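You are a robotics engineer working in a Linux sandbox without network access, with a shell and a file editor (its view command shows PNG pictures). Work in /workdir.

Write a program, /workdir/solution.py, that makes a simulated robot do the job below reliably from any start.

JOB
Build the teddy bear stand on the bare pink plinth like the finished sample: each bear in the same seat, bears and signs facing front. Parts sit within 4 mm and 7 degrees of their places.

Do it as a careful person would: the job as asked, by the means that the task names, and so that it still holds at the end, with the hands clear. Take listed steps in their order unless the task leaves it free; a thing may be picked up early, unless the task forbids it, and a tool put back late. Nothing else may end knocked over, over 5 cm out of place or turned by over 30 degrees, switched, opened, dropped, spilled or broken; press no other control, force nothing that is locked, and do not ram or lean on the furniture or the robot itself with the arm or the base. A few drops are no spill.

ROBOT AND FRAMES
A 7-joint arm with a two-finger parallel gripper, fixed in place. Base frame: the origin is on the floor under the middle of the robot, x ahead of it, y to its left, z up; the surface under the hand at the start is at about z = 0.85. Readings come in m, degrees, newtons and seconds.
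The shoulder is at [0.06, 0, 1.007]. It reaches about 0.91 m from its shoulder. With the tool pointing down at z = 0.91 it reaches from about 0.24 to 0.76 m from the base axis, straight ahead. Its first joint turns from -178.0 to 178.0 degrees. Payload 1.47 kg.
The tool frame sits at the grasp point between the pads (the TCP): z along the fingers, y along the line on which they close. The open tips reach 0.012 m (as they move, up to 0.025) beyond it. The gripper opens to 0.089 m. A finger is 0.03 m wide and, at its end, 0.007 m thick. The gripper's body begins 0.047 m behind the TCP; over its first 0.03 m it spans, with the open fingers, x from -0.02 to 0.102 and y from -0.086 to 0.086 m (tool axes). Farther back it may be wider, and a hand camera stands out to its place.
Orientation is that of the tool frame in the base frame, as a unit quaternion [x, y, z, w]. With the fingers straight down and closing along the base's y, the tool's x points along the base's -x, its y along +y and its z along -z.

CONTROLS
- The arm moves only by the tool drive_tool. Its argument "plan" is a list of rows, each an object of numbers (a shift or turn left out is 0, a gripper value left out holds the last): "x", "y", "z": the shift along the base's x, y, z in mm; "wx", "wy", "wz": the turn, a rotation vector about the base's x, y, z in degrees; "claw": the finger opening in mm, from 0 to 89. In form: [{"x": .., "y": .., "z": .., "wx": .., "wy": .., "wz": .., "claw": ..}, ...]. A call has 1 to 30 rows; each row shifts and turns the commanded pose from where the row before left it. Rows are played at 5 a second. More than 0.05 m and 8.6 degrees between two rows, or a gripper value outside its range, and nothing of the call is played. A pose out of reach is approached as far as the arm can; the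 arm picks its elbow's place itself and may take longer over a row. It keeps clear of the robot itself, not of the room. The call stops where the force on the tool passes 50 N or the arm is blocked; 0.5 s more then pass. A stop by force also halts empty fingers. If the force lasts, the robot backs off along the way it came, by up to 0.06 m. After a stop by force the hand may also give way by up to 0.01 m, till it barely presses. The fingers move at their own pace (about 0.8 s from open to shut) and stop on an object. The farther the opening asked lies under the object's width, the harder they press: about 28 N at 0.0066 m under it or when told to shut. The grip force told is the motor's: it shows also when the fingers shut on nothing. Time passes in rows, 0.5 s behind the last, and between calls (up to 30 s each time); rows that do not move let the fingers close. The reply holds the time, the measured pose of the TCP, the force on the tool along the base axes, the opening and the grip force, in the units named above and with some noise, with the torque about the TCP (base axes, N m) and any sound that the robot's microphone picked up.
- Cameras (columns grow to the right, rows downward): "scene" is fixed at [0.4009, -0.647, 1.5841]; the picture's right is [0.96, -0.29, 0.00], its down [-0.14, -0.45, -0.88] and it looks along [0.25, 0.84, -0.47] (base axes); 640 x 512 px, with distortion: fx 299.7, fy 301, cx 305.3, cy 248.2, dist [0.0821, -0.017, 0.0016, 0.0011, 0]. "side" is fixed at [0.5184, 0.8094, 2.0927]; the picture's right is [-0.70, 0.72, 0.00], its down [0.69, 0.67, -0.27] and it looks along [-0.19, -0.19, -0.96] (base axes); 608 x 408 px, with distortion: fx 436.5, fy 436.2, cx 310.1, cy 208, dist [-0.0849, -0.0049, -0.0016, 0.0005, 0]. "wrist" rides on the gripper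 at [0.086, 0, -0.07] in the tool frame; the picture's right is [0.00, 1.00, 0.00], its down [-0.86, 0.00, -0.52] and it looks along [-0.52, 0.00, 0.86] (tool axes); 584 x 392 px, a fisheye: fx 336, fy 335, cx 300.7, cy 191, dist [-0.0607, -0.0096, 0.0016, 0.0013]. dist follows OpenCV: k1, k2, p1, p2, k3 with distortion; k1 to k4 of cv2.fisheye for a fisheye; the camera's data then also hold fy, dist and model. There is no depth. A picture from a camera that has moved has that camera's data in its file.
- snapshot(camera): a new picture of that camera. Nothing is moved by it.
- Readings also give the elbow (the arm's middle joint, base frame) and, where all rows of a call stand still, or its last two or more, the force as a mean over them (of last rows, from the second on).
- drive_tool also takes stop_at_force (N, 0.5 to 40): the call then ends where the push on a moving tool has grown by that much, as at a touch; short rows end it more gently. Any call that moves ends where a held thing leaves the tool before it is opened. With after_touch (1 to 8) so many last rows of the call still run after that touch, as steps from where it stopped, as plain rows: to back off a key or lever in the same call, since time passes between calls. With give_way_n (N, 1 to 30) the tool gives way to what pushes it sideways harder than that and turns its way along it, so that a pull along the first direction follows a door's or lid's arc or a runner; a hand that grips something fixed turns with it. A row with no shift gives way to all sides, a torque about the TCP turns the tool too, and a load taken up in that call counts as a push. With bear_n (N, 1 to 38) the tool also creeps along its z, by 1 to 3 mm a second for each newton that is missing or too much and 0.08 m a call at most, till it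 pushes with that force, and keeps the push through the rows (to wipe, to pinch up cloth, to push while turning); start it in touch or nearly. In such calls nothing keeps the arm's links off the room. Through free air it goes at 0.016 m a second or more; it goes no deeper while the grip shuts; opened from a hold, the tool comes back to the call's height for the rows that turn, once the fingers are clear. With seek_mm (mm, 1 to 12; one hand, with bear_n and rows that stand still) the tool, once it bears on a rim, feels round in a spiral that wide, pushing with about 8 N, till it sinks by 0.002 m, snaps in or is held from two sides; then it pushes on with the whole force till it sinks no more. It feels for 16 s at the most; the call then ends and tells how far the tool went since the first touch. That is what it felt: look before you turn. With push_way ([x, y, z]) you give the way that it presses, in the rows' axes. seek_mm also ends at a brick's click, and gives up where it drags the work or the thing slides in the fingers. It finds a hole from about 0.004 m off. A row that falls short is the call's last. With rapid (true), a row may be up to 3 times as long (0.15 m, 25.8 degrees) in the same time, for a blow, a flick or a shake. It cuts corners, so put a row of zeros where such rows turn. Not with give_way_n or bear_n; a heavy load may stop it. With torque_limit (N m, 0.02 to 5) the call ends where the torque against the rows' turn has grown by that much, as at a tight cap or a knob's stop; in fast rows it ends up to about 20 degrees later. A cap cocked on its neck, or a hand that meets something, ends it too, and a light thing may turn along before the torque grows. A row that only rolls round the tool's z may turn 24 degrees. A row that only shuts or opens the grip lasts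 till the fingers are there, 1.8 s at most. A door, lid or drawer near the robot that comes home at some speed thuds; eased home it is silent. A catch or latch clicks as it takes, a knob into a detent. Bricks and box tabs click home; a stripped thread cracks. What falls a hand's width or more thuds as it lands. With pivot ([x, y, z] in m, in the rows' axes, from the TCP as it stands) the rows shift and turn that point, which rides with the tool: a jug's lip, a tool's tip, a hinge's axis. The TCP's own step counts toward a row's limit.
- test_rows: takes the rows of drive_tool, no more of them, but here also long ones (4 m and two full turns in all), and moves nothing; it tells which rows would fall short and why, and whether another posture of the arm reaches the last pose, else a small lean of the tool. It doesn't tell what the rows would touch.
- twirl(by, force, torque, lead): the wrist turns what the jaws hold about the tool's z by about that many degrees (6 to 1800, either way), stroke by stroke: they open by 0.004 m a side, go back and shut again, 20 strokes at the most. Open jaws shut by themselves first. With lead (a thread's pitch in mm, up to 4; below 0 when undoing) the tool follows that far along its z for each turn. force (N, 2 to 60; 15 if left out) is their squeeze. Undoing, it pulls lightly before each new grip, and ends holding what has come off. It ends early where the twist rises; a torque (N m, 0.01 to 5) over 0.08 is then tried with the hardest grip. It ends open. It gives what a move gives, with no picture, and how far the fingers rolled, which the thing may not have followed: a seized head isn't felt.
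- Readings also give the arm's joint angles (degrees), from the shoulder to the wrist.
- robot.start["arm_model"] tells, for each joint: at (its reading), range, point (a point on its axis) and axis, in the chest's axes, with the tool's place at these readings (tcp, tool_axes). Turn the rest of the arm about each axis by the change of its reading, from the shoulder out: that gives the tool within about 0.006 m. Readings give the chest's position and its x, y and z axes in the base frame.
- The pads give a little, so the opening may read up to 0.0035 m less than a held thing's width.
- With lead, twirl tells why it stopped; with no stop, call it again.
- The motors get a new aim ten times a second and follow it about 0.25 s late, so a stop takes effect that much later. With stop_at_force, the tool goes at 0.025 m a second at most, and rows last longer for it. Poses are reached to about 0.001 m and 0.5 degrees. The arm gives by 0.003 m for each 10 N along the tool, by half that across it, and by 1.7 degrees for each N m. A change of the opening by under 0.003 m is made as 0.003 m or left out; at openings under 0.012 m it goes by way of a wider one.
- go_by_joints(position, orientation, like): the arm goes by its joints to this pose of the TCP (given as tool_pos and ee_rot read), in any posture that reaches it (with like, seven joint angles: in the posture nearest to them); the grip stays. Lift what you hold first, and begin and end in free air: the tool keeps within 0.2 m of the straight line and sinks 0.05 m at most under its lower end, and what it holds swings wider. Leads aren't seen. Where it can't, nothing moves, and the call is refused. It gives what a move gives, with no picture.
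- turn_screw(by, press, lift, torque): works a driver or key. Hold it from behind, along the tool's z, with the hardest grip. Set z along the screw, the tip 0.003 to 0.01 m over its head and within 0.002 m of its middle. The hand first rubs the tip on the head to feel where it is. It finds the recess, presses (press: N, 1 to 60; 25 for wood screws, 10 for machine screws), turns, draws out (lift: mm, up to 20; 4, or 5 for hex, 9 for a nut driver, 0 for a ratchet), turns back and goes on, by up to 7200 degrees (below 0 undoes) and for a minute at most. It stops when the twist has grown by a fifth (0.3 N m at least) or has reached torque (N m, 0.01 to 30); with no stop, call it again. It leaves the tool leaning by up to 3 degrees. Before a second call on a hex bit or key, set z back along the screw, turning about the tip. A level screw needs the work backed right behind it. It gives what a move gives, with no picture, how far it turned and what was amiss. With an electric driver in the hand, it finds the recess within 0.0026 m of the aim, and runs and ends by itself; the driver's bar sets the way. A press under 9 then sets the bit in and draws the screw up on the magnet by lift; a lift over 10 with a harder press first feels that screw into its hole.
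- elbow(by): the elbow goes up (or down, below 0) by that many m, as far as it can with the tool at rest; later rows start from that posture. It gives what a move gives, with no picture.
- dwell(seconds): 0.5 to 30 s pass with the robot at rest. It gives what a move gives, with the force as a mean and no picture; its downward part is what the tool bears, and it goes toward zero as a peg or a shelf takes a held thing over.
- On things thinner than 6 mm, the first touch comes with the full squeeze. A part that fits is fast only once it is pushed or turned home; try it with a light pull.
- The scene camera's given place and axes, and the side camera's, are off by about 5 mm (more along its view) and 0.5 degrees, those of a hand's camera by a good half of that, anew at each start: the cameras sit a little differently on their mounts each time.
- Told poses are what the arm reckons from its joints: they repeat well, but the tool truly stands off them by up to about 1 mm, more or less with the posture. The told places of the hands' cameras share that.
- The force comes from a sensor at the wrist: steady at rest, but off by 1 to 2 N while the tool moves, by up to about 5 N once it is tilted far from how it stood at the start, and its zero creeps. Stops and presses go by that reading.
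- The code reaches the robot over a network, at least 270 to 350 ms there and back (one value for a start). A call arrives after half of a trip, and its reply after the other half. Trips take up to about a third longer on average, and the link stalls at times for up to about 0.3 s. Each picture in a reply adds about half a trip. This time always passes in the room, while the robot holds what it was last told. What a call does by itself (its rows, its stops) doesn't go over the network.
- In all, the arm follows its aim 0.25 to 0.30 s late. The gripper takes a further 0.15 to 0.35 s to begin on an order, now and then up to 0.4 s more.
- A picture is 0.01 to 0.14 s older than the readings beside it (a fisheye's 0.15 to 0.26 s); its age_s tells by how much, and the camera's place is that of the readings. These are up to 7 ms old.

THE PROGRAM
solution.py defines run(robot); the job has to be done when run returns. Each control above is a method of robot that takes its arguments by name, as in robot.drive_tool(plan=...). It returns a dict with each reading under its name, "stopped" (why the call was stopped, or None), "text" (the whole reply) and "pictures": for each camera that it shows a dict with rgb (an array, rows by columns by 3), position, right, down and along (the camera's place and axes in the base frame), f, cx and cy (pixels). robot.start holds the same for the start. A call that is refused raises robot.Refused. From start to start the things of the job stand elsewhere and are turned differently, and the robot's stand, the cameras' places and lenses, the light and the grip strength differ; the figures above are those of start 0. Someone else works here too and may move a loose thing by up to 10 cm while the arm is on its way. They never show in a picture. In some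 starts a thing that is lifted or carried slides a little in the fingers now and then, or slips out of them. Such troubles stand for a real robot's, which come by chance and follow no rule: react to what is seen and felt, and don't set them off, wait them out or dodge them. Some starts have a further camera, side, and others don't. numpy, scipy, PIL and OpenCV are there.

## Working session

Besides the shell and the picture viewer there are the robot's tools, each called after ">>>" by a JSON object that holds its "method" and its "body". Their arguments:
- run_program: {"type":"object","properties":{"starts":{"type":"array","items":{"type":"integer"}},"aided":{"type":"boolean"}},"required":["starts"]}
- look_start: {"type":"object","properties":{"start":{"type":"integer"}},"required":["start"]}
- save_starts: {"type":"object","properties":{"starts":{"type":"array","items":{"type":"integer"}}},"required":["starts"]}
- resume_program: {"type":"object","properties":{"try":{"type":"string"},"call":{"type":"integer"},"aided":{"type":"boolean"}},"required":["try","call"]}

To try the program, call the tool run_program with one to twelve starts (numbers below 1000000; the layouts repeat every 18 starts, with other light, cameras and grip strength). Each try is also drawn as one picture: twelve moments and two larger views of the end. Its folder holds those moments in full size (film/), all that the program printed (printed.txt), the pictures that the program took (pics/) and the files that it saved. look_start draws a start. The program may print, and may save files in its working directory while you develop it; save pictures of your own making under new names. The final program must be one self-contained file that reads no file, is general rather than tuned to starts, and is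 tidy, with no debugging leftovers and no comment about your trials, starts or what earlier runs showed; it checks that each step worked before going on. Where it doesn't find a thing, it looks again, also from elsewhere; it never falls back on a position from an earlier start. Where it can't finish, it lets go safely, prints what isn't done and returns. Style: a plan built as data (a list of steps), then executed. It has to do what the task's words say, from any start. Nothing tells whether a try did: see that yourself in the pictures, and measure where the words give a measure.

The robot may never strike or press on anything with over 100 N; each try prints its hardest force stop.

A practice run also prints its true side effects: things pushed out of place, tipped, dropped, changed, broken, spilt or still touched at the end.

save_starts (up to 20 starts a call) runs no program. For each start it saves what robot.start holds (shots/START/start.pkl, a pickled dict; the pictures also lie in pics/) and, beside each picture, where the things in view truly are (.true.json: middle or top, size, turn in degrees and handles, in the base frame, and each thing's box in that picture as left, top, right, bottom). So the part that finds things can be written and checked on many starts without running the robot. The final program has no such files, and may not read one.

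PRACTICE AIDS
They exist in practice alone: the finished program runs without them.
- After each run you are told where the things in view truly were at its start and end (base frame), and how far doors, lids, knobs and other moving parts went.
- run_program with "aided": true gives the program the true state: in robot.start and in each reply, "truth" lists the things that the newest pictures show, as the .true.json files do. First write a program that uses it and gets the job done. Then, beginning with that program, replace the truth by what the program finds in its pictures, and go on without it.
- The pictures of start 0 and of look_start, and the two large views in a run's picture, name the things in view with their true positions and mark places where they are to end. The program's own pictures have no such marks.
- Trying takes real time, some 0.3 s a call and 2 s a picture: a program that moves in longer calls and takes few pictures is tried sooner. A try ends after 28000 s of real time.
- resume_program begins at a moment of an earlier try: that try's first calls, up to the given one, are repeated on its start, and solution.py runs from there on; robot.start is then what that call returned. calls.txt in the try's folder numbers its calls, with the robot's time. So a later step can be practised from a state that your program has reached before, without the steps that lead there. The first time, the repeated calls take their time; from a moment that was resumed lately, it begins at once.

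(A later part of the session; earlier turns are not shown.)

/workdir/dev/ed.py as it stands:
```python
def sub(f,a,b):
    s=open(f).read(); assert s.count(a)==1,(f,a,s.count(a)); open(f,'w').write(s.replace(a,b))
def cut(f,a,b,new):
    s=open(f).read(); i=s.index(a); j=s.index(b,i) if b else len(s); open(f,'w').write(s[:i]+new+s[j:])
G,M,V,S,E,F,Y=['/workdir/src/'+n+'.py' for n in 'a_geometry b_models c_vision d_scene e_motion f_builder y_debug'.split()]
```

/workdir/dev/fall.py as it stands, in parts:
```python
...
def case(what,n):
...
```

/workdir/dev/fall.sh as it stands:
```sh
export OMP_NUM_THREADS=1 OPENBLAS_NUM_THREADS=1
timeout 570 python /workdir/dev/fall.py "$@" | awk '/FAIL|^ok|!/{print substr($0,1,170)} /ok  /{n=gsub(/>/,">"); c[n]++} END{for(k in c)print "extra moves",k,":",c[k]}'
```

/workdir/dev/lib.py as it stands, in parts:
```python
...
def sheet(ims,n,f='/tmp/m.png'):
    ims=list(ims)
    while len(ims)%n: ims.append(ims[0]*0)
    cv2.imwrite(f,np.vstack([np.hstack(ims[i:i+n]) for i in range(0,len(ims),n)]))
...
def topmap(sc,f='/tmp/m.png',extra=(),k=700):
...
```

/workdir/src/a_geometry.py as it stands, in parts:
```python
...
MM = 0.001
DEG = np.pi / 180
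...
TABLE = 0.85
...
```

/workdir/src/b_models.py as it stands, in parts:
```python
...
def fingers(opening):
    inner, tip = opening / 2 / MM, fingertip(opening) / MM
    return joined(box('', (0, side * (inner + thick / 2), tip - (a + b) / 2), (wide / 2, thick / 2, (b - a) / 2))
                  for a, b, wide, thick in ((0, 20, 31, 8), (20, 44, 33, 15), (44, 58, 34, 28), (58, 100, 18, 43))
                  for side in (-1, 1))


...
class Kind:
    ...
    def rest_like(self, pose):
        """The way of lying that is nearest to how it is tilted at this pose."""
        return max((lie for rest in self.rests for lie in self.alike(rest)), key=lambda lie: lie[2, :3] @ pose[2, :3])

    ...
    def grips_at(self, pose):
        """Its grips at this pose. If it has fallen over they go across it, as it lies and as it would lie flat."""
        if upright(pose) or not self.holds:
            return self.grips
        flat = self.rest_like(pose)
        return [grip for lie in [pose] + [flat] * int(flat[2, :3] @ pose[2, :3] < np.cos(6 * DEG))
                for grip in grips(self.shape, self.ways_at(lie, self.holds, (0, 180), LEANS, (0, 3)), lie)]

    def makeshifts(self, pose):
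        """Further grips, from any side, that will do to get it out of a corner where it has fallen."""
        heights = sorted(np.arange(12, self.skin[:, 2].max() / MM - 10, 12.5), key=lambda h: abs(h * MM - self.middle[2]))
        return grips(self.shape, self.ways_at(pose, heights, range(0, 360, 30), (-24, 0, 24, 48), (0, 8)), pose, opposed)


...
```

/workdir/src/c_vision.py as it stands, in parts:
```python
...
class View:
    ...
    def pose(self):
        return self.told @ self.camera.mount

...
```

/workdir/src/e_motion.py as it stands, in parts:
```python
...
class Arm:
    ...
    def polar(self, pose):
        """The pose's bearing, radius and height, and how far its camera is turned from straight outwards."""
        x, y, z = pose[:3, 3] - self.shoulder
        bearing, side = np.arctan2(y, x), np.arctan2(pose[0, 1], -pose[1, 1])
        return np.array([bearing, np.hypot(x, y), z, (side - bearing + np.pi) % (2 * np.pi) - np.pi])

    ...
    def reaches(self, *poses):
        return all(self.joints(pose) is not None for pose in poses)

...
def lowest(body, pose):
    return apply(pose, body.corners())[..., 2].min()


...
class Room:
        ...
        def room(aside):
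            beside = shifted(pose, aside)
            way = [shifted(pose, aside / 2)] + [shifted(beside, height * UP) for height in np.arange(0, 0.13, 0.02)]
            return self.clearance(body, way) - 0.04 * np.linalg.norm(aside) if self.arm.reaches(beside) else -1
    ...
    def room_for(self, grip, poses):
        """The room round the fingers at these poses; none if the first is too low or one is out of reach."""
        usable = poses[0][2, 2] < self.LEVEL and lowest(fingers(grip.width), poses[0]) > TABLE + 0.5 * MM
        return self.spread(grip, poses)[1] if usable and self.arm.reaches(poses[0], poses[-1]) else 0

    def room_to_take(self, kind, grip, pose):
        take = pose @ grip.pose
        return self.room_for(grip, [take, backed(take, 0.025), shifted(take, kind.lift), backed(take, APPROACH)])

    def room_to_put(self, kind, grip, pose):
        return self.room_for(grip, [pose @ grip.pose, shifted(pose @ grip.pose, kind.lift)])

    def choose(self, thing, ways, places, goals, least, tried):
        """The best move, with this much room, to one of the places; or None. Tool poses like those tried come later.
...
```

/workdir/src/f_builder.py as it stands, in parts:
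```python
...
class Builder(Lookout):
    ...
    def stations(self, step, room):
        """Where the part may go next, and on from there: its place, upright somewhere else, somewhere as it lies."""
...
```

```bash
cd /workdir && export OMP_NUM_THREADS=1 OPENBLAS_NUM_THREADS=1 && cat > /tmp/e.py <<'EOF'
exec(open('/workdir/dev/ed.py').read())
sub(E,'''        usable = poses[0][2, 2] < self.LEVEL and lowest(fingers(grip.width), poses[0]) > TABLE + 0.5 * MM
''','''        usable = (poses[0][2, 2] < self.LEVEL and abs(self.arm.polar(poses[0])[3]) < 150 * DEG
                  and lowest(fingers(grip.width), poses[0]) > TABLE + 0.5 * MM)
''')
sub(E,'none if the first is too low or one is out of reach','none if they are too low, too far turned or out of reach')
EOF
python /tmp/e.py; cat > /tmp/p.py <<'EOF'
import sys; A=sys.argv[1:]; sys.argv=['x']
exec(open('/workdir/dev/fall.py').read())
ims=[]
for n in map(int,A[1:]):
    b,th=case(A[0],n); room=b.room(but=th); G=th.kind.grips_at(th.pose)
    r=[(round(np.degrees(np.arcsin((th.pose@g.pose)[2,0]))),round(g.width*1000),round(room.room_to_take(th.kind,g,th.pose)*1000,1),b.arm.reaches(th.pose@g.pose)) for g in G]
    print(n,len(G),sorted([tuple(map(float,x[:3])) for x in r if x[3]],key=lambda x:-x[2])[:10], len(th.kind.makeshifts(th.pose)))
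    im=topmap(b.scene,k=1500); p=th.middle; c=(int((p[0]+.35)*1500),int((1-p[1])*1500)); im=cv2.copyMakeBorder(im,200,200,200,200,cv2.BORDER_CONSTANT)
    ims.append(cv2.putText(im[c[1]:c[1]+400,c[0]:c[0]+400].copy(),str(n),(5,20),0,.7,(255,0,0),2))
sheet(ims,2)
EOF
python /tmp/p.py post 12 34
```

```text
12 180 [(-8.0, 20.0, 5.8), (8.0, 20.0, 5.8), (-24.0, 20.0, 5.7), (-16.0, 20.0, 5.7), (-8.0, 20.0, 5.7), (0.0, 20.0, 5.7), (8.0, 20.0, 5.7), (16.0, 20.0, 5.7), (24.0, 20.0, 5.7), (-24.0, 20.0, 5.7)] 150
34 180 [(-8.0, 20.0, 5.8), (8.0, 20.0, 5.8), (-8.0, 20.0, 5.8), (8.0, 20.0, 5.8), (-24.0, 20.0, 5.7), (-16.0, 20.0, 5.7), (0.0, 20.0, 5.7), (8.0, 20.0, 5.7), (16.0, 20.0, 5.7), (24.0, 20.0, 5.7)] 150
```

```bash
cd /workdir && export OMP_NUM_THREADS=1 OPENBLAS_NUM_THREADS=1 && cat > /tmp/p.py <<'EOF'
import sys; A=sys.argv[1:]; sys.argv=['x']
exec(open('/workdir/dev/fall.py').read())
b,th=case('post',12); room=b.room(but=th); step=[s for s in b.plan if s.part==th.name][0]; k=th.kind
for places,goals in b.stations(step,room):
    print(len(places),len(goals),np.unique([p[:3,3].round(2) for p in places],axis=0).tolist())
    ways=[g for g in k.grips_at(th.pose) if room.room_to_take(k,g,th.pose)>.003]
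    print(len(ways),sorted({round(np.degrees(np.arcsin((th.pose@g.pose)[2,0]))) for g in ways}),room.choose(th,ways,places,goals,.003,[]), max(room.room_to_put(k,g,p) for g in ways[::3] for p in places[::5]))
print(th.pose,k.rest_like(th.pose), [ (round(np.degrees(np.arcsin((th.pose@g.pose)[2,0]))), round(lowest(fingers(g.width),th.pose@g.pose)-TABLE,4), round(lowest(fingers(g.width),places[0]@g.pose)-TABLE,4)) for g in ways[::6]])
EOF
python /tmp/p.py
```

```text
96 0 [[0.37, 0.61, 0.85], [0.42, 0.56, 0.85], [0.58, 0.01, 0.85], [0.64, -0.03, 0.85], [0.69, -0.08, 0.85], [0.7, 0.01, 0.85], [0.73, 0.14, 0.85], [0.74, 0.07, 0.85]]
    grip right post 2.96 [0.006 0.012] lean [-32, 58] w 0.0198 roll [73, 3] [0.42 0.56 0.85] True
68 [-40, -32, -24, -16, -8, 0, 8, 16, 24, 32, 40, 48, 56] Move(thing=Thing(name='right post', kind=Kind(shape=<__main__.Shape object at 0x7f4db7d74440>, bulk=<__main__.Shape object at 0x7f4db7d74590>, sides=4, patch=(0.037, 0.008), foot=0.0, sunk=0.018000000000000002, grips=[Grip(pose=array([[ 0.669,  0.   , -0.743,  0.007],
       [ 0.   , -1.   , -0.   ,  0.   ],
       [-0.743,  0.   , -0.669,  0.056],
       [ 0.   ,  0.   ,  0.   ,  1.   ]]), width=np.float64(0.020000000000000004), cost=0), Grip(pose=array([[ 0.766,  0.   , -0.643,  0.006],
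       [ 0.   , -1.   , -0.   ,  0.   ],
       [-0.643,  0.   , -0.766,  0.057],
       [ 0.   ,  0.   ,  0.   ,  1.   ]]), width=np.float64(0.020000000000000004), cost=0), Grip(pose=array([[ 0.848,  0.   , -0.53 ,  0.005],
       [ 0.   , -1.   , -0.   ,  0.   ],
       [-0.53 ,  0.   , -0.848,  0.058],
       [ 0.   ,  0.   ,  0.   ,  1.   ]]), width=np.float64(0.020000000000000004), cost=0), Grip(pose=array([[ 0.914,  0.   , -0.407,  0.004],
       [ 0.   , -1.   , -0.   ,  0.   ],
       [-0.407,  0.   , -0.914,  0.058],
       [ 0.   ,  0.   ,  0.   ,  1.   ]]), width=np.float64(0.020000000000000004), cost=0), Grip(pose=array([[ 0.961,  0.   , -0.276,  0.003],
       [ 0.   , -1.   , -0.   ,  0.   ],
       [-0.276,  0.   , -0.961,  0.059],
       [ 0.   ,  0.   ,  0.   ,  1.   ]]), width=np.float64(0.020000000000000004), cost=0), Grip(pose=array([[ 0.99 ,  0.   , -0.139,  0.001],
       [ 0.   , -1.   , -0.   ,  0.   ],
       [-0.139,  0.   , -0.99 ,  0.059],
       [ 0.   ,  0.   ,  0.   ,  1.   ]]), width=np.float64(0.020000000000000004), cost=0), Grip(pose=array([[ 1.   ,  0.   ,  0.   ,  0.   ],
       [ 0.   , -1.   , -0.   , -0.   ],
       [ 0.   ,  0.   , -1.   ,  0.059],
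       [ 0.   ,  0.   ,  0.   ,  1.   ]]), width=np.float64(0.020000000000000004), cost=0), Grip(pose=array([[ 0.99 , -0.   ,  0.139, -0.001],
       [ 0.   , -1.   , -0.   ,  0.   ],
       [ 0.139,  0.   , -0.99 ,  0.059],
       [ 0.   ,  0.   ,  0.   ,  1.   ]]), width=np.float64(0.020000000000000004), cost=0), Grip(pose=array([[ 0.961, -0.   ,  0.276, -0.003],
       [ 0.   , -1.   , -0.   ,  0.   ],
       [ 0.276,  0.   , -0.961,  0.059],
       [ 0.   ,  0.   ,  0.   ,  1.   ]]), width=np.float64(0.020000000000000004), cost=0), Grip(pose=array([[ 0.914, -0.   ,  0.407, -0.004],
       [ 0.   , -1.   , -0.   ,  0.   ],
       [ 0.407,  0.   , -0.914,  0.058],
       [ 0.   ,  0.   ,  0.   ,  1.   ]]), width=np.float64(0.020000000000000004), cost=0), Grip(pose=array([[ 0.848, -0.   ,  0.53 , -0.005],
       [ 0.   , -1.   , -0.   ,  0.   ],
       [ 0.53 ,  0.   , -0.848,  0.058],
       [ 0.   ,  0.   ,  0.   ,  1.   ]]), width=np.float64(0.020000000000000004), cost=0), Grip(pose=array([[ 0.766, -0.   ,  0.643, -0.006],
       [ 0.   , -1.   , -0.   ,  0.   ],
       [ 0.643,  0.   , -0.766,  0.057],
       [ 0.   ,  0.   ,  0.   ,  1.   ]]), width=np.float64(0.020000000000000004), cost=0), Grip(pose=array([[ 0.669, -0.   ,  0.743, -0.007],
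       [ 0.   , -1.   , -0.   ,  0.   ],
       [ 0.743,  0.   , -0.669,  0.056],
       [ 0.   ,  0.   ,  0.   ,  1.   ]]), width=np.float64(0.020000000000000004), cost=0), Grip(pose=array([[ 0.559, -0.   ,  0.829, -0.008],
       [ 0.   , -1.   , -0.   ,  0.   ],
       [ 0.829,  0.   , -0.559,  0.055],
       [ 0.   ,  0.   ,  0.   ,  1.   ]]), width=np.float64(0.020000000000000004), cost=0), Grip(pose=array([[ 0.438, -0.   ,  0.899, -0.009],
       [ 0.   , -1.   , -0.   ,  0.   ],
       [ 0.899,  0.   , -0.438,  0.053],
       [ 0.   ,  0.   ,  0.   ,  1.   ]]), width=np.float64(0.020000000000000004), cost=0), Grip(pose=array([[ 0.   ,  1.   ,  0.   , -0.   ],
       [ 0.669,  0.   , -0.743,  0.007],
       [-0.743,  0.   , -0.669,  0.056],
       [ 0.   ,  0.   ,  0.   ,  1.   ]]), width=np.float64(0.020000000000000004), cost=0), Grip(pose=array([[ 0.   ,  1.   ,  0.   , -0.   ],
       [ 0.766,  0.   , -0.643,  0.006],
       [-0.643,  0.   , -0.766,  0.057],
       [ 0.   ,  0.   ,  0.   ,  1.   ]]), width=np.float64(0.020000000000000004), cost=0), Grip(pose=array([[ 0.   ,  1.   ,  0.   , -0.   ],
       [ 0.848,  0.   , -0.53 ,  0.005],
       [-0.53 ,  0.   , -0.848,  0.058],
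       [ 0.   ,  0.   ,  0.   ,  1.   ]]), width=np.float64(0.020000000000000004), cost=0), Grip(pose=array([[ 0.   ,  1.   ,  0.   , -0.   ],
       [ 0.914, -0.   , -0.407,  0.004],
       [-0.407,  0.   , -0.914,  0.058],
       [ 0.   ,  0.   ,  0.   ,  1.   ]]), width=np.float64(0.020000000000000004), cost=0), Grip(pose=array([[ 0.   ,  1.   ,  0.   , -0.   ],
       [ 0.961, -0.   , -0.276,  0.003],
       [-0.276,  0.   , -0.961,  0.059],
       [ 0.   ,  0.   ,  0.   ,  1.   ]]), width=np.float64(0.020000000000000004), cost=0), Grip(pose=array([[ 0.   ,  1.   ,  0.   , -0.   ],
       [ 0.99 , -0.   , -0.139,  0.001],
       [-0.139,  0.   , -0.99 ,  0.059],
       [ 0.   ,  0.   ,  0.   ,  1.   ]]), width=np.float64(0.020000000000000004), cost=0), Grip(pose=array([[ 0.   ,  1.   ,  0.   ,  0.   ],
       [ 1.   , -0.   , -0.   , -0.   ],
       [ 0.   ,  0.   , -1.   ,  0.059],
       [ 0.   ,  0.   ,  0.   ,  1.   ]]), width=np.float64(0.020000000000000004), cost=0), Grip(pose=array([[ 0.   ,  1.   ,  0.   , -0.   ],
       [ 0.99 , -0.   ,  0.139, -0.001],
       [ 0.139,  0.   , -0.99 ,  0.059],
       [ 0.   ,  0.   ,  0.   ,  1.   ]]), width=np.float64(0.020000000000000004), cost=0), Grip(pose=array([[ 0.   ,  1.   ,  0.   , -0.   ],
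       [ 0.961, -0.   ,  0.276, -0.003],
       [ 0.276,  0.   , -0.961,  0.059],
       [ 0.   ,  0.   ,  0.   ,  1.   ]]), width=np.float64(0.020000000000000004), cost=0), Grip(pose=array([[ 0.   ,  1.   ,  0.   , -0.   ],
       [ 0.914, -0.   ,  0.407, -0.004],
       [ 0.407,  0.   , -0.914,  0.058],
       [ 0.   ,  0.   ,  0.   ,  1.   ]]), width=np.float64(0.020000000000000007), cost=0), Grip(pose=array([[ 0.   ,  1.   ,  0.   , -0.   ],
       [ 0.848, -0.   ,  0.53 , -0.005],
       [ 0.53 ,  0.   , -0.848,  0.058],
       [ 0.   ,  0.   ,  0.   ,  1.   ]]), width=np.float64(0.020000000000000007), cost=0), Grip(pose=array([[ 0.   ,  1.   ,  0.   , -0.   ],
       [ 0.766, -0.   ,  0.643, -0.006],
       [ 0.643,  0.   , -0.766,  0.057],
       [ 0.   ,  0.   ,  0.   ,  1.   ]]), width=np.float64(0.020000000000000004), cost=0), Grip(pose=array([[ 0.   ,  1.   ,  0.   , -0.   ],
       [ 0.669, -0.   ,  0.743, -0.007],
       [ 0.743,  0.   , -0.669,  0.056],
       [ 0.   ,  0.   ,  0.   ,  1.   ]]), width=np.float64(0.020000000000000004), cost=0), Grip(pose=array([[ 0.   ,  1.   ,  0.   , -0.   ],
       [ 0.559, -0.   ,  0.829, -0.008],
       [ 0.829,  0.   , -0.559,  0.055],
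       [ 0.   ,  0.   ,  0.   ,  1.   ]]), width=np.float64(0.020000000000000004), cost=0), Grip(pose=array([[ 0.   ,  1.   ,  0.   , -0.   ],
       [ 0.438, -0.   ,  0.899, -0.009],
       [ 0.899,  0.   , -0.438,  0.053],
       [ 0.   ,  0.   ,  0.   ,  1.   ]]), width=np.float64(0.020000000000000004), cost=0), Grip(pose=array([[-0.669,  0.   ,  0.743, -0.007],
       [ 0.   ,  1.   ,  0.   , -0.   ],
       [-0.743,  0.   , -0.669,  0.056],
       [ 0.   ,  0.   ,  0.   ,  1.   ]]), width=np.float64(0.020000000000000004), cost=0), Grip(pose=array([[-0.766,  0.   ,  0.643, -0.006],
       [ 0.   ,  1.   ,  0.   , -0.   ],
       [-0.643,  0.   , -0.766,  0.057],
       [ 0.   ,  0.   ,  0.   ,  1.   ]]), width=np.float64(0.020000000000000004), cost=0), Grip(pose=array([[-0.848,  0.   ,  0.53 , -0.005],
       [ 0.   ,  1.   ,  0.   , -0.   ],
       [-0.53 ,  0.   , -0.848,  0.058],
       [ 0.   ,  0.   ,  0.   ,  1.   ]]), width=np.float64(0.020000000000000004), cost=0), Grip(pose=array([[-0.914,  0.   ,  0.407, -0.004],
       [ 0.   ,  1.   ,  0.   , -0.   ],
       [-0.407,  0.   , -0.914,  0.058],
       [ 0.   ,  0.   ,  0.   ,  1.   ]]), width=np.float64(0.020000000000000004), cost=0), Grip(pose=array([[-0.961,  0.   ,  0.276, -0.003],
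       [ 0.   ,  1.   ,  0.   , -0.   ],
       [-0.276,  0.   , -0.961,  0.059],
       [ 0.   ,  0.   ,  0.   ,  1.   ]]), width=np.float64(0.020000000000000007), cost=0), Grip(pose=array([[-0.99 ,  0.   ,  0.139, -0.001],
       [ 0.   ,  1.   ,  0.   , -0.   ],
       [-0.139,  0.   , -0.99 ,  0.059],
       [ 0.   ,  0.   ,  0.   ,  1.   ]]), width=np.float64(0.020000000000000007), cost=0), Grip(pose=array([[-1.   ,  0.   ,  0.   , -0.   ],
       [ 0.   ,  1.   ,  0.   , -0.   ],
       [ 0.   ,  0.   , -1.   ,  0.059],
       [ 0.   ,  0.   ,  0.   ,  1.   ]]), width=np.float64(0.020000000000000004), cost=0), Grip(pose=array([[-0.99 ,  0.   , -0.139,  0.001],
       [ 0.   ,  1.   ,  0.   , -0.   ],
       [ 0.139,  0.   , -0.99 ,  0.059],
       [ 0.   ,  0.   ,  0.   ,  1.   ]]), width=np.float64(0.020000000000000007), cost=0), Grip(pose=array([[-0.961,  0.   , -0.276,  0.003],
       [ 0.   ,  1.   ,  0.   , -0.   ],
       [ 0.276,  0.   , -0.961,  0.059],
       [ 0.   ,  0.   ,  0.   ,  1.   ]]), width=np.float64(0.020000000000000007), cost=0), Grip(pose=array([[-0.914,  0.   , -0.407,  0.004],
       [ 0.   ,  1.   ,  0.   , -0.   ],
       [ 0.407,  0.   , -0.914,  0.058],
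       [ 0.   ,  0.   ,  0.   ,  1.   ]]), width=np.float64(0.020000000000000007), cost=0), Grip(pose=array([[-0.848,  0.   , -0.53 ,  0.005],
       [ 0.   ,  1.   ,  0.   , -0.   ],
       [ 0.53 ,  0.   , -0.848,  0.058],
       [ 0.   ,  0.   ,  0.   ,  1.   ]]), width=np.float64(0.020000000000000007), cost=0), Grip(pose=array([[-0.766,  0.   , -0.643,  0.006],
       [ 0.   ,  1.   ,  0.   , -0.   ],
       [ 0.643,  0.   , -0.766,  0.057],
       [ 0.   ,  0.   ,  0.   ,  1.   ]]), width=np.float64(0.020000000000000004), cost=0), Grip(pose=array([[-0.669,  0.   , -0.743,  0.007],
       [ 0.   ,  1.   ,  0.   , -0.   ],
       [ 0.743,  0.   , -0.669,  0.056],
       [ 0.   ,  0.   ,  0.   ,  1.   ]]), width=np.float64(0.020000000000000004), cost=0), Grip(pose=array([[-0.559,  0.   , -0.829,  0.008],
       [ 0.   ,  1.   ,  0.   , -0.   ],
       [ 0.829,  0.   , -0.559,  0.055],
       [ 0.   ,  0.   ,  0.   ,  1.   ]]), width=np.float64(0.020000000000000004), cost=0), Grip(pose=array([[-0.438,  0.   , -0.899,  0.009],
       [ 0.   ,  1.   ,  0.   , -0.   ],
       [ 0.899,  0.   , -0.438,  0.053],
       [ 0.   ,  0.   ,  0.   ,  1.   ]]), width=np.float64(0.020000000000000004), cost=0), Grip(pose=array([[-0.   , -1.   ,  0.   , -0.   ],
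       [-0.669,  0.   ,  0.743, -0.007],
       [-0.743,  0.   , -0.669,  0.056],
       [ 0.   ,  0.   ,  0.   ,  1.   ]]), width=np.float64(0.020000000000000004), cost=0), Grip(pose=array([[-0.   , -1.   , -0.   ,  0.   ],
       [-0.766,  0.   ,  0.643, -0.006],
       [-0.643,  0.   , -0.766,  0.057],
       [ 0.   ,  0.   ,  0.   ,  1.   ]]), width=np.float64(0.020000000000000004), cost=0), Grip(pose=array([[-0.   , -1.   , -0.   ,  0.   ],
       [-0.848,  0.   ,  0.53 , -0.005],
       [-0.53 ,  0.   , -0.848,  0.058],
       [ 0.   ,  0.   ,  0.   ,  1.   ]]), width=np.float64(0.020000000000000007), cost=0), Grip(pose=array([[-0.   , -1.   , -0.   ,  0.   ],
       [-0.914,  0.   ,  0.407, -0.004],
       [-0.407,  0.   , -0.914,  0.058],
       [ 0.   ,  0.   ,  0.   ,  1.   ]]), width=np.float64(0.020000000000000007), cost=0), Grip(pose=array([[-0.   , -1.   , -0.   ,  0.   ],
       [-0.961,  0.   ,  0.276, -0.003],
       [-0.276,  0.   , -0.961,  0.059],
       [ 0.   ,  0.   ,  0.   ,  1.   ]]), width=np.float64(0.020000000000000007), cost=0), Grip(pose=array([[-0.   , -1.   , -0.   ,  0.   ],
       [-0.99 ,  0.   ,  0.139, -0.001],
       [-0.139,  0.   , -0.99 ,  0.059],
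       [ 0.   ,  0.   ,  0.   ,  1.   ]]), width=np.float64(0.020000000000000007), cost=0), Grip(pose=array([[-0.   , -1.   , -0.   ,  0.   ],
       [-1.   ,  0.   ,  0.   , -0.   ],
       [ 0.   ,  0.   , -1.   ,  0.059],
       [ 0.   ,  0.   ,  0.   ,  1.   ]]), width=np.float64(0.020000000000000004), cost=0), Grip(pose=array([[-0.   , -1.   , -0.   ,  0.   ],
       [-0.99 ,  0.   , -0.139,  0.001],
       [ 0.139,  0.   , -0.99 ,  0.059],
       [ 0.   ,  0.   ,  0.   ,  1.   ]]), width=np.float64(0.020000000000000007), cost=0), Grip(pose=array([[-0.   , -1.   , -0.   ,  0.   ],
       [-0.961,  0.   , -0.276,  0.003],
       [ 0.276,  0.   , -0.961,  0.059],
       [ 0.   ,  0.   ,  0.   ,  1.   ]]), width=np.float64(0.020000000000000007), cost=0), Grip(pose=array([[-0.   , -1.   , -0.   ,  0.   ],
       [-0.914,  0.   , -0.407,  0.004],
       [ 0.407,  0.   , -0.914,  0.058],
       [ 0.   ,  0.   ,  0.   ,  1.   ]]), width=np.float64(0.020000000000000007), cost=0), Grip(pose=array([[-0.   , -1.   , -0.   ,  0.   ],
       [-0.848,  0.   , -0.53 ,  0.005],
       [ 0.53 ,  0.   , -0.848,  0.058],
       [ 0.   ,  0.   ,  0.   ,  1.   ]]), width=np.float64(0.020000000000000007), cost=0), Grip(pose=array([[-0.   , -1.   , -0.   ,  0.   ],
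       [-0.766,  0.   , -0.643,  0.006],
       [ 0.643,  0.   , -0.766,  0.057],
       [ 0.   ,  0.   ,  0.   ,  1.   ]]), width=np.float64(0.02000000000000001), cost=0), Grip(pose=array([[-0.   , -1.   , -0.   ,  0.   ],
       [-0.669,  0.   , -0.743,  0.007],
       [ 0.743,  0.   , -0.669,  0.056],
       [ 0.   ,  0.   ,  0.   ,  1.   ]]), width=np.float64(0.02000000000000001), cost=0), Grip(pose=array([[-0.   , -1.   , -0.   ,  0.   ],
       [-0.559,  0.   , -0.829,  0.008],
       [ 0.829,  0.   , -0.559,  0.055],
       [ 0.   ,  0.   ,  0.   ,  1.   ]]), width=np.float64(0.02000000000000001), cost=0), Grip(pose=array([[-0.   , -1.   , -0.   ,  0.   ],
       [-0.438,  0.   , -0.899,  0.009],
       [ 0.899,  0.   , -0.438,  0.053],
       [ 0.   ,  0.   ,  0.   ,  1.   ]]), width=np.float64(0.02000000000000001), cost=0), Grip(pose=array([[ 0.669,  0.   , -0.743,  0.007],
       [ 0.   , -1.   , -0.   ,  0.   ],
       [-0.743,  0.   , -0.669,  0.068],
       [ 0.   ,  0.   ,  0.   ,  1.   ]]), width=np.float64(0.020000000000000004), cost=0.6), Grip(pose=array([[ 0.766,  0.   , -0.643,  0.006],
       [ 0.   , -1.   , -0.   ,  0.   ],
       [-0.643,  0.   , -0.766,  0.069],
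       [ 0.   ,  0.   ,  0.   ,  1.   ]]), width=np.float64(0.020000000000000004), cost=0.6), Grip(pose=array([[ 0.848,  0.   , -0.53 ,  0.005],
       [ 0.   , -1.   , -0.   ,  0.   ],
       [-0.53 ,  0.   , -0.848,  0.07 ],
       [ 0.   ,  0.   ,  0.   ,  1.   ]]), width=np.float64(0.020000000000000004), cost=0.6), Grip(pose=array([[ 0.914,  0.   , -0.407,  0.004],
       [ 0.   , -1.   , -0.   ,  0.   ],
       [-0.407,  0.   , -0.914,  0.07 ],
       [ 0.   ,  0.   ,  0.   ,  1.   ]]), width=np.float64(0.020000000000000004), cost=0.6), Grip(pose=array([[ 0.961,  0.   , -0.276,  0.003],
       [ 0.   , -1.   , -0.   ,  0.   ],
< truncated lines 197-561 >
...0.   , -0.643,  0.006],
       [ 0.   , -1.   , -0.   ,  0.   ],
       [-0.643,  0.   , -0.766,  0.069],
       [ 0.   ,  0.   ,  0.   ,  1.   ]]), width=np.float64(0.020000000000000004), cost=0.6), Grip(pose=array([[ 0.848,  0.   , -0.53 ,  0.005],
       [ 0.   , -1.   , -0.   ,  0.   ],
       [-0.53 ,  0.   , -0.848,  0.07 ],
       [ 0.   ,  0.   ,  0.   ,  1.   ]]), width=np.float64(0.020000000000000004), cost=0.6), Grip(pose=array([[ 0.914,  0.   , -0.407,  0.004],
       [ 0.   , -1.   , -0.   ,  0.   ],
       [-0.407,  0.   , -0.914,  0.07 ],
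       [ 0.   ,  0.   ,  0.   ,  1.   ]]), width=np.float64(0.020000000000000004), cost=0.6), Grip(pose=array([[ 0.961,  0.   , -0.276,  0.003],
       [ 0.   , -1.   , -0.   ,  0.   ],
       [-0.276,  0.   , -0.961,  0.071],
       [ 0.   ,  0.   ,  0.   ,  1.   ]]), width=np.float64(0.020000000000000004), cost=0.6), Grip(pose=array([[ 0.99 ,  0.   , -0.139,  0.001],
       [ 0.   , -1.   , -0.   ,  0.   ],
       [-0.139,  0.   , -0.99 ,  0.071],
       [ 0.   ,  0.   ,  0.   ,  1.   ]]), width=np.float64(0.020000000000000004), cost=0.6), Grip(pose=array([[ 1.   ,  0.   ,  0.   ,  0.   ],
       [ 0.   , -1.   , -0.   ,  0.   ],
       [ 0.   ,  0.   , -1.   ,  0.071],
       [ 0.   ,  0.   ,  0.   ,  1.   ]]), width=np.float64(0.020000000000000004), cost=0.6), Grip(pose=array([[ 0.99 , -0.   ,  0.139, -0.001],
       [ 0.   , -1.   , -0.   ,  0.   ],
       [ 0.139,  0.   , -0.99 ,  0.071],
       [ 0.   ,  0.   ,  0.   ,  1.   ]]), width=np.float64(0.020000000000000004), cost=0.6), Grip(pose=array([[ 0.961, -0.   ,  0.276, -0.003],
       [ 0.   , -1.   , -0.   ,  0.   ],
       [ 0.276,  0.   , -0.961,  0.071],
       [ 0.   ,  0.   ,  0.   ,  1.   ]]), width=np.float64(0.020000000000000004), cost=0.6), Grip(pose=array([[ 0.914, -0.   ,  0.407, -0.004],
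       [ 0.   , -1.   , -0.   ,  0.   ],
       [ 0.407,  0.   , -0.914,  0.07 ],
       [ 0.   ,  0.   ,  0.   ,  1.   ]]), width=np.float64(0.020000000000000004), cost=0.6), Grip(pose=array([[ 0.848, -0.   ,  0.53 , -0.005],
       [ 0.   , -1.   , -0.   ,  0.   ],
       [ 0.53 ,  0.   , -0.848,  0.07 ],
       [ 0.   ,  0.   ,  0.   ,  1.   ]]), width=np.float64(0.020000000000000004), cost=0.6), Grip(pose=array([[ 0.766, -0.   ,  0.643, -0.006],
       [ 0.   , -1.   , -0.   ,  0.   ],
       [ 0.643,  0.   , -0.766,  0.069],
       [ 0.   ,  0.   ,  0.   ,  1.   ]]), width=np.float64(0.020000000000000004), cost=0.6), Grip(pose=array([[ 0.669, -0.   ,  0.743, -0.007],
       [ 0.   , -1.   , -0.   ,  0.   ],
       [ 0.743,  0.   , -0.669,  0.068],
       [ 0.   ,  0.   ,  0.   ,  1.   ]]), width=np.float64(0.020000000000000004), cost=0.6), Grip(pose=array([[ 0.559, -0.   ,  0.829, -0.008],
       [ 0.   , -1.   , -0.   ,  0.   ],
       [ 0.829,  0.   , -0.559,  0.067],
       [ 0.   ,  0.   ,  0.   ,  1.   ]]), width=np.float64(0.020000000000000004), cost=0.6), Grip(pose=array([[ 0.438, -0.   ,  0.899, -0.009],
       [ 0.   , -1.   , -0.   ,  0.   ],
       [ 0.899,  0.   , -0.438,  0.065],
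       [ 0.   ,  0.   ,  0.   ,  1.   ]]), width=np.float64(0.020000000000000004), cost=0.6), Grip(pose=array([[ 0.   ,  1.   ,  0.   , -0.   ],
       [ 0.669,  0.   , -0.743,  0.007],
       [-0.743,  0.   , -0.669,  0.068],
       [ 0.   ,  0.   ,  0.   ,  1.   ]]), width=np.float64(0.020000000000000004), cost=0.6), Grip(pose=array([[ 0.   ,  1.   ,  0.   , -0.   ],
       [ 0.766,  0.   , -0.643,  0.006],
       [-0.643,  0.   , -0.766,  0.069],
       [ 0.   ,  0.   ,  0.   ,  1.   ]]), width=np.float64(0.020000000000000004), cost=0.6), Grip(pose=array([[ 0.   ,  1.   ,  0.   , -0.   ],
       [ 0.848,  0.   , -0.53 ,  0.005],
       [-0.53 ,  0.   , -0.848,  0.07 ],
       [ 0.   ,  0.   ,  0.   ,  1.   ]]), width=np.float64(0.020000000000000004), cost=0.6), Grip(pose=array([[ 0.   ,  1.   ,  0.   , -0.   ],
       [ 0.914, -0.   , -0.407,  0.004],
       [-0.407,  0.   , -0.914,  0.07 ],
       [ 0.   ,  0.   ,  0.   ,  1.   ]]), width=np.float64(0.020000000000000004), cost=0.6), Grip(pose=array([[ 0.   ,  1.   ,  0.   , -0.   ],
       [ 0.961, -0.   , -0.276,  0.003],
       [-0.276,  0.   , -0.961,  0.071],
       [ 0.   ,  0.   ,  0.   ,  1.   ]]), width=np.float64(0.020000000000000004), cost=0.6), Grip(pose=array([[ 0.   ,  1.   ,  0.   , -0.   ],
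       [ 0.99 , -0.   , -0.139,  0.001],
       [-0.139,  0.   , -0.99 ,  0.071],
       [ 0.   ,  0.   ,  0.   ,  1.   ]]), width=np.float64(0.020000000000000004), cost=0.6), Grip(pose=array([[ 0.   ,  1.   ,  0.   , -0.   ],
       [ 1.   , -0.   , -0.   ,  0.   ],
       [ 0.   ,  0.   , -1.   ,  0.071],
       [ 0.   ,  0.   ,  0.   ,  1.   ]]), width=np.float64(0.020000000000000004), cost=0.6), Grip(pose=array([[ 0.   ,  1.   ,  0.   , -0.   ],
       [ 0.99 , -0.   ,  0.139, -0.001],
       [ 0.139,  0.   , -0.99 ,  0.071],
       [ 0.   ,  0.   ,  0.   ,  1.   ]]), width=np.float64(0.020000000000000004), cost=0.6), Grip(pose=array([[ 0.   ,  1.   ,  0.   , -0.   ],
       [ 0.961, -0.   ,  0.276, -0.003],
       [ 0.276,  0.   , -0.961,  0.071],
       [ 0.   ,  0.   ,  0.   ,  1.   ]]), width=np.float64(0.020000000000000004), cost=0.6), Grip(pose=array([[ 0.   ,  1.   ,  0.   , -0.   ],
       [ 0.914, -0.   ,  0.407, -0.004],
       [ 0.407,  0.   , -0.914,  0.07 ],
       [ 0.   ,  0.   ,  0.   ,  1.   ]]), width=np.float64(0.020000000000000004), cost=0.6), Grip(pose=array([[ 0.   ,  1.   ,  0.   , -0.   ],
       [ 0.848, -0.   ,  0.53 , -0.005],
       [ 0.53 ,  0.   , -0.848,  0.07 ],
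       [ 0.   ,  0.   ,  0.   ,  1.   ]]), width=np.float64(0.020000000000000004), cost=0.6), Grip(pose=array([[ 0.   ,  1.   ,  0.   , -0.   ],
       [ 0.766, -0.   ,  0.643, -0.006],
       [ 0.643,  0.   , -0.766,  0.069],
       [ 0.   ,  0.   ,  0.   ,  1.   ]]), width=np.float64(0.020000000000000004), cost=0.6), Grip(pose=array([[ 0.   ,  1.   ,  0.   , -0.   ],
       [ 0.669, -0.   ,  0.743, -0.007],
       [ 0.743,  0.   , -0.669,  0.068],
       [ 0.   ,  0.   ,  0.   ,  1.   ]]), width=np.float64(0.020000000000000004), cost=0.6), Grip(pose=array([[ 0.   ,  1.   ,  0.   , -0.   ],
       [ 0.559, -0.   ,  0.829, -0.008],
       [ 0.829,  0.   , -0.559,  0.067],
       [ 0.   ,  0.   ,  0.   ,  1.   ]]), width=np.float64(0.020000000000000004), cost=0.6), Grip(pose=array([[ 0.   ,  1.   ,  0.   , -0.   ],
       [ 0.438, -0.   ,  0.899, -0.009],
       [ 0.899,  0.   , -0.438,  0.065],
       [ 0.   ,  0.   ,  0.   ,  1.   ]]), width=np.float64(0.020000000000000004), cost=0.6), Grip(pose=array([[-0.669,  0.   ,  0.743, -0.007],
       [ 0.   ,  1.   ,  0.   , -0.   ],
       [-0.743,  0.   , -0.669,  0.068],
       [ 0.   ,  0.   ,  0.   ,  1.   ]]), width=np.float64(0.020000000000000004), cost=0.6), Grip(pose=array([[-0.766,  0.   ,  0.643, -0.006],
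       [ 0.   ,  1.   ,  0.   , -0.   ],
       [-0.643,  0.   , -0.766,  0.069],
       [ 0.   ,  0.   ,  0.   ,  1.   ]]), width=np.float64(0.020000000000000004), cost=0.6), Grip(pose=array([[-0.848,  0.   ,  0.53 , -0.005],
       [ 0.   ,  1.   ,  0.   , -0.   ],
       [-0.53 ,  0.   , -0.848,  0.07 ],
       [ 0.   ,  0.   ,  0.   ,  1.   ]]), width=np.float64(0.020000000000000004), cost=0.6), Grip(pose=array([[-0.914,  0.   ,  0.407, -0.004],
       [ 0.   ,  1.   ,  0.   , -0.   ],
       [-0.407,  0.   , -0.914,  0.07 ],
       [ 0.   ,  0.   ,  0.   ,  1.   ]]), width=np.float64(0.020000000000000004), cost=0.6), Grip(pose=array([[-0.961,  0.   ,  0.276, -0.003],
       [ 0.   ,  1.   ,  0.   , -0.   ],
       [-0.276,  0.   , -0.961,  0.071],
       [ 0.   ,  0.   ,  0.   ,  1.   ]]), width=np.float64(0.020000000000000004), cost=0.6), Grip(pose=array([[-0.99 ,  0.   ,  0.139, -0.001],
       [ 0.   ,  1.   ,  0.   , -0.   ],
       [-0.139,  0.   , -0.99 ,  0.071],
       [ 0.   ,  0.   ,  0.   ,  1.   ]]), width=np.float64(0.020000000000000004), cost=0.6), Grip(pose=array([[-1.   ,  0.   ,  0.   , -0.   ],
       [ 0.   ,  1.   ,  0.   , -0.   ],
       [ 0.   ,  0.   , -1.   ,  0.071],
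       [ 0.   ,  0.   ,  0.   ,  1.   ]]), width=np.float64(0.020000000000000004), cost=0.6), Grip(pose=array([[-0.99 ,  0.   , -0.139,  0.001],
       [ 0.   ,  1.   ,  0.   , -0.   ],
       [ 0.139,  0.   , -0.99 ,  0.071],
       [ 0.   ,  0.   ,  0.   ,  1.   ]]), width=np.float64(0.020000000000000004), cost=0.6), Grip(pose=array([[-0.961,  0.   , -0.276,  0.003],
       [ 0.   ,  1.   ,  0.   , -0.   ],
       [ 0.276,  0.   , -0.961,  0.071],
       [ 0.   ,  0.   ,  0.   ,  1.   ]]), width=np.float64(0.020000000000000004), cost=0.6), Grip(pose=array([[-0.914,  0.   , -0.407,  0.004],
       [ 0.   ,  1.   ,  0.   , -0.   ],
       [ 0.407,  0.   , -0.914,  0.07 ],
       [ 0.   ,  0.   ,  0.   ,  1.   ]]), width=np.float64(0.020000000000000004), cost=0.6), Grip(pose=array([[-0.848,  0.   , -0.53 ,  0.005],
       [ 0.   ,  1.   ,  0.   , -0.   ],
       [ 0.53 ,  0.   , -0.848,  0.07 ],
       [ 0.   ,  0.   ,  0.   ,  1.   ]]), width=np.float64(0.020000000000000004), cost=0.6), Grip(pose=array([[-0.766,  0.   , -0.643,  0.006],
       [ 0.   ,  1.   ,  0.   , -0.   ],
       [ 0.643,  0.   , -0.766,  0.069],
       [ 0.   ,  0.   ,  0.   ,  1.   ]]), width=np.float64(0.020000000000000004), cost=0.6), Grip(pose=array([[-0.669,  0.   , -0.743,  0.007],
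       [ 0.   ,  1.   ,  0.   , -0.   ],
       [ 0.743,  0.   , -0.669,  0.068],
       [ 0.   ,  0.   ,  0.   ,  1.   ]]), width=np.float64(0.020000000000000004), cost=0.6), Grip(pose=array([[-0.559,  0.   , -0.829,  0.008],
       [ 0.   ,  1.   ,  0.   , -0.   ],
       [ 0.829,  0.   , -0.559,  0.067],
       [ 0.   ,  0.   ,  0.   ,  1.   ]]), width=np.float64(0.020000000000000004), cost=0.6), Grip(pose=array([[-0.438,  0.   , -0.899,  0.009],
       [ 0.   ,  1.   ,  0.   , -0.   ],
       [ 0.899,  0.   , -0.438,  0.065],
       [ 0.   ,  0.   ,  0.   ,  1.   ]]), width=np.float64(0.020000000000000004), cost=0.6), Grip(pose=array([[-0.   , -1.   ,  0.   ,  0.   ],
       [-0.669,  0.   ,  0.743, -0.007],
       [-0.743,  0.   , -0.669,  0.068],
       [ 0.   ,  0.   ,  0.   ,  1.   ]]), width=np.float64(0.020000000000000004), cost=0.6), Grip(pose=array([[-0.   , -1.   , -0.   ,  0.   ],
       [-0.766,  0.   ,  0.643, -0.006],
       [-0.643,  0.   , -0.766,  0.069],
       [ 0.   ,  0.   ,  0.   ,  1.   ]]), width=np.float64(0.020000000000000004), cost=0.6), Grip(pose=array([[-0.   , -1.   , -0.   ,  0.   ],
       [-0.848,  0.   ,  0.53 , -0.005],
       [-0.53 ,  0.   , -0.848,  0.07 ],
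       [ 0.   ,  0.   ,  0.   ,  1.   ]]), width=np.float64(0.020000000000000004), cost=0.6), Grip(pose=array([[-0.   , -1.   , -0.   ,  0.   ],
       [-0.914,  0.   ,  0.407, -0.004],
       [-0.407,  0.   , -0.914,  0.07 ],
       [ 0.   ,  0.   ,  0.   ,  1.   ]]), width=np.float64(0.020000000000000004), cost=0.6), Grip(pose=array([[-0.   , -1.   , -0.   ,  0.   ],
       [-0.961,  0.   ,  0.276, -0.003],
       [-0.276,  0.   , -0.961,  0.071],
       [ 0.   ,  0.   ,  0.   ,  1.   ]]), width=np.float64(0.020000000000000004), cost=0.6), Grip(pose=array([[-0.   , -1.   , -0.   ,  0.   ],
       [-0.99 ,  0.   ,  0.139, -0.001],
       [-0.139,  0.   , -0.99 ,  0.071],
       [ 0.   ,  0.   ,  0.   ,  1.   ]]), width=np.float64(0.020000000000000004), cost=0.6), Grip(pose=array([[-0.   , -1.   , -0.   ,  0.   ],
       [-1.   ,  0.   ,  0.   , -0.   ],
       [ 0.   ,  0.   , -1.   ,  0.071],
       [ 0.   ,  0.   ,  0.   ,  1.   ]]), width=np.float64(0.020000000000000004), cost=0.6), Grip(pose=array([[-0.   , -1.   , -0.   ,  0.   ],
       [-0.99 ,  0.   , -0.139,  0.001],
       [ 0.139,  0.   , -0.99 ,  0.071],
       [ 0.   ,  0.   ,  0.   ,  1.   ]]), width=np.float64(0.020000000000000004), cost=0.6), Grip(pose=array([[-0.   , -1.   , -0.   ,  0.   ],
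       [-0.961,  0.   , -0.276,  0.003],
       [ 0.276,  0.   , -0.961,  0.071],
       [ 0.   ,  0.   ,  0.   ,  1.   ]]), width=np.float64(0.020000000000000004), cost=0.6), Grip(pose=array([[-0.   , -1.   , -0.   ,  0.   ],
       [-0.914,  0.   , -0.407,  0.004],
       [ 0.407,  0.   , -0.914,  0.07 ],
       [ 0.   ,  0.   ,  0.   ,  1.   ]]), width=np.float64(0.020000000000000004), cost=0.6), Grip(pose=array([[-0.   , -1.   , -0.   ,  0.   ],
       [-0.848,  0.   , -0.53 ,  0.005],
       [ 0.53 ,  0.   , -0.848,  0.07 ],
       [ 0.   ,  0.   ,  0.   ,  1.   ]]), width=np.float64(0.020000000000000004), cost=0.6), Grip(pose=array([[-0.   , -1.   , -0.   ,  0.   ],
       [-0.766,  0.   , -0.643,  0.006],
       [ 0.643,  0.   , -0.766,  0.069],
       [ 0.   ,  0.   ,  0.   ,  1.   ]]), width=np.float64(0.020000000000000007), cost=0.6), Grip(pose=array([[-0.   , -1.   , -0.   ,  0.   ],
       [-0.669,  0.   , -0.743,  0.007],
       [ 0.743,  0.   , -0.669,  0.068],
       [ 0.   ,  0.   ,  0.   ,  1.   ]]), width=np.float64(0.02000000000000001), cost=0.6), Grip(pose=array([[-0.   , -1.   , -0.   ,  0.   ],
       [-0.559,  0.   , -0.829,  0.008],
       [ 0.829,  0.   , -0.559,  0.067],
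       [ 0.   ,  0.   ,  0.   ,  1.   ]]), width=np.float64(0.020000000000000007), cost=0.6), Grip(pose=array([[-0.   , -1.   , -0.   ,  0.   ],
       [-0.438,  0.   , -0.899,  0.009],
       [ 0.899,  0.   , -0.438,  0.065],
       [ 0.   ,  0.   ,  0.   ,  1.   ]]), width=np.float64(0.020000000000000007), cost=0.6)], holds=(46, 37.0, 25), lettered=False), pose=array([[-0.   , -0.809, -0.587,  0.407],
       [ 0.   , -0.587,  0.809,  0.378],
       [-1.   ,  0.   ,  0.   ,  0.886],
       [ 0.   ,  0.   ,  0.   ,  1.   ]]), last=array([[ 0.695,  0.719, -0.   ,  0.303],
       [-0.719,  0.695,  0.   ,  0.415],
       [ 0.001,  0.   ,  1.   ,  0.851],
       [ 0.   ,  0.   ,  0.   ,  1.   ]]), met=True), grip=Grip(pose=array([[-0.139, -0.   ,  0.99 , -0.022],
       [-0.   , -1.   , -0.   ,  0.   ],
       [ 0.99 ,  0.   ,  0.139,  0.045],
       [ 0.   ,  0.   ,  0.   ,  1.   ]]), width=np.float64(0.01980000000000004), cost=0.375), place=array([[-0.   , -0.5  , -0.866,  0.453],
       [ 0.   , -0.866,  0.5  ,  0.541],
       [-1.   ,  0.   ,  0.   ,  0.86 ],
       [ 0.   ,  0.   ,  0.   ,  1.   ]])) 0.012
[[-0.    -0.809 -0.587  0.407]
 [ 0.    -0.587  0.809  0.378]
 [-1.     0.     0.     0.886]
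 [ 0.     0.     0.     1.   ]] [[ 0.     0.     1.    -0.039]
 [ 0.     1.     0.     0.   ]
 [-1.     0.     0.     0.01 ]
 [ 0.     0.     0.     1.   ]] [(-40, np.float64(0.0315), np.float64(0.005)), (8, np.float64(0.0315), np.float64(0.005)), (-24, np.float64(0.0315), np.float64(0.005)), (24, np.float64(0.0315), np.float64(0.005)), (-32, np.float64(0.0315), np.float64(0.005)), (16, np.float64(0.0315), np.float64(0.005)), (-16, np.float64(0.0315), np.float64(0.005)), (32, np.float64(0.0315), np.float64(0.005)), (-24, np.float64(0.0315), np.float64(0.005)), (24, np.float64(0.0315), np.float64(0.005)), (0, np.float64(0.0315), np.float64(0.005)), (48, np.float64(0.0315), np.float64(0.005))]
```

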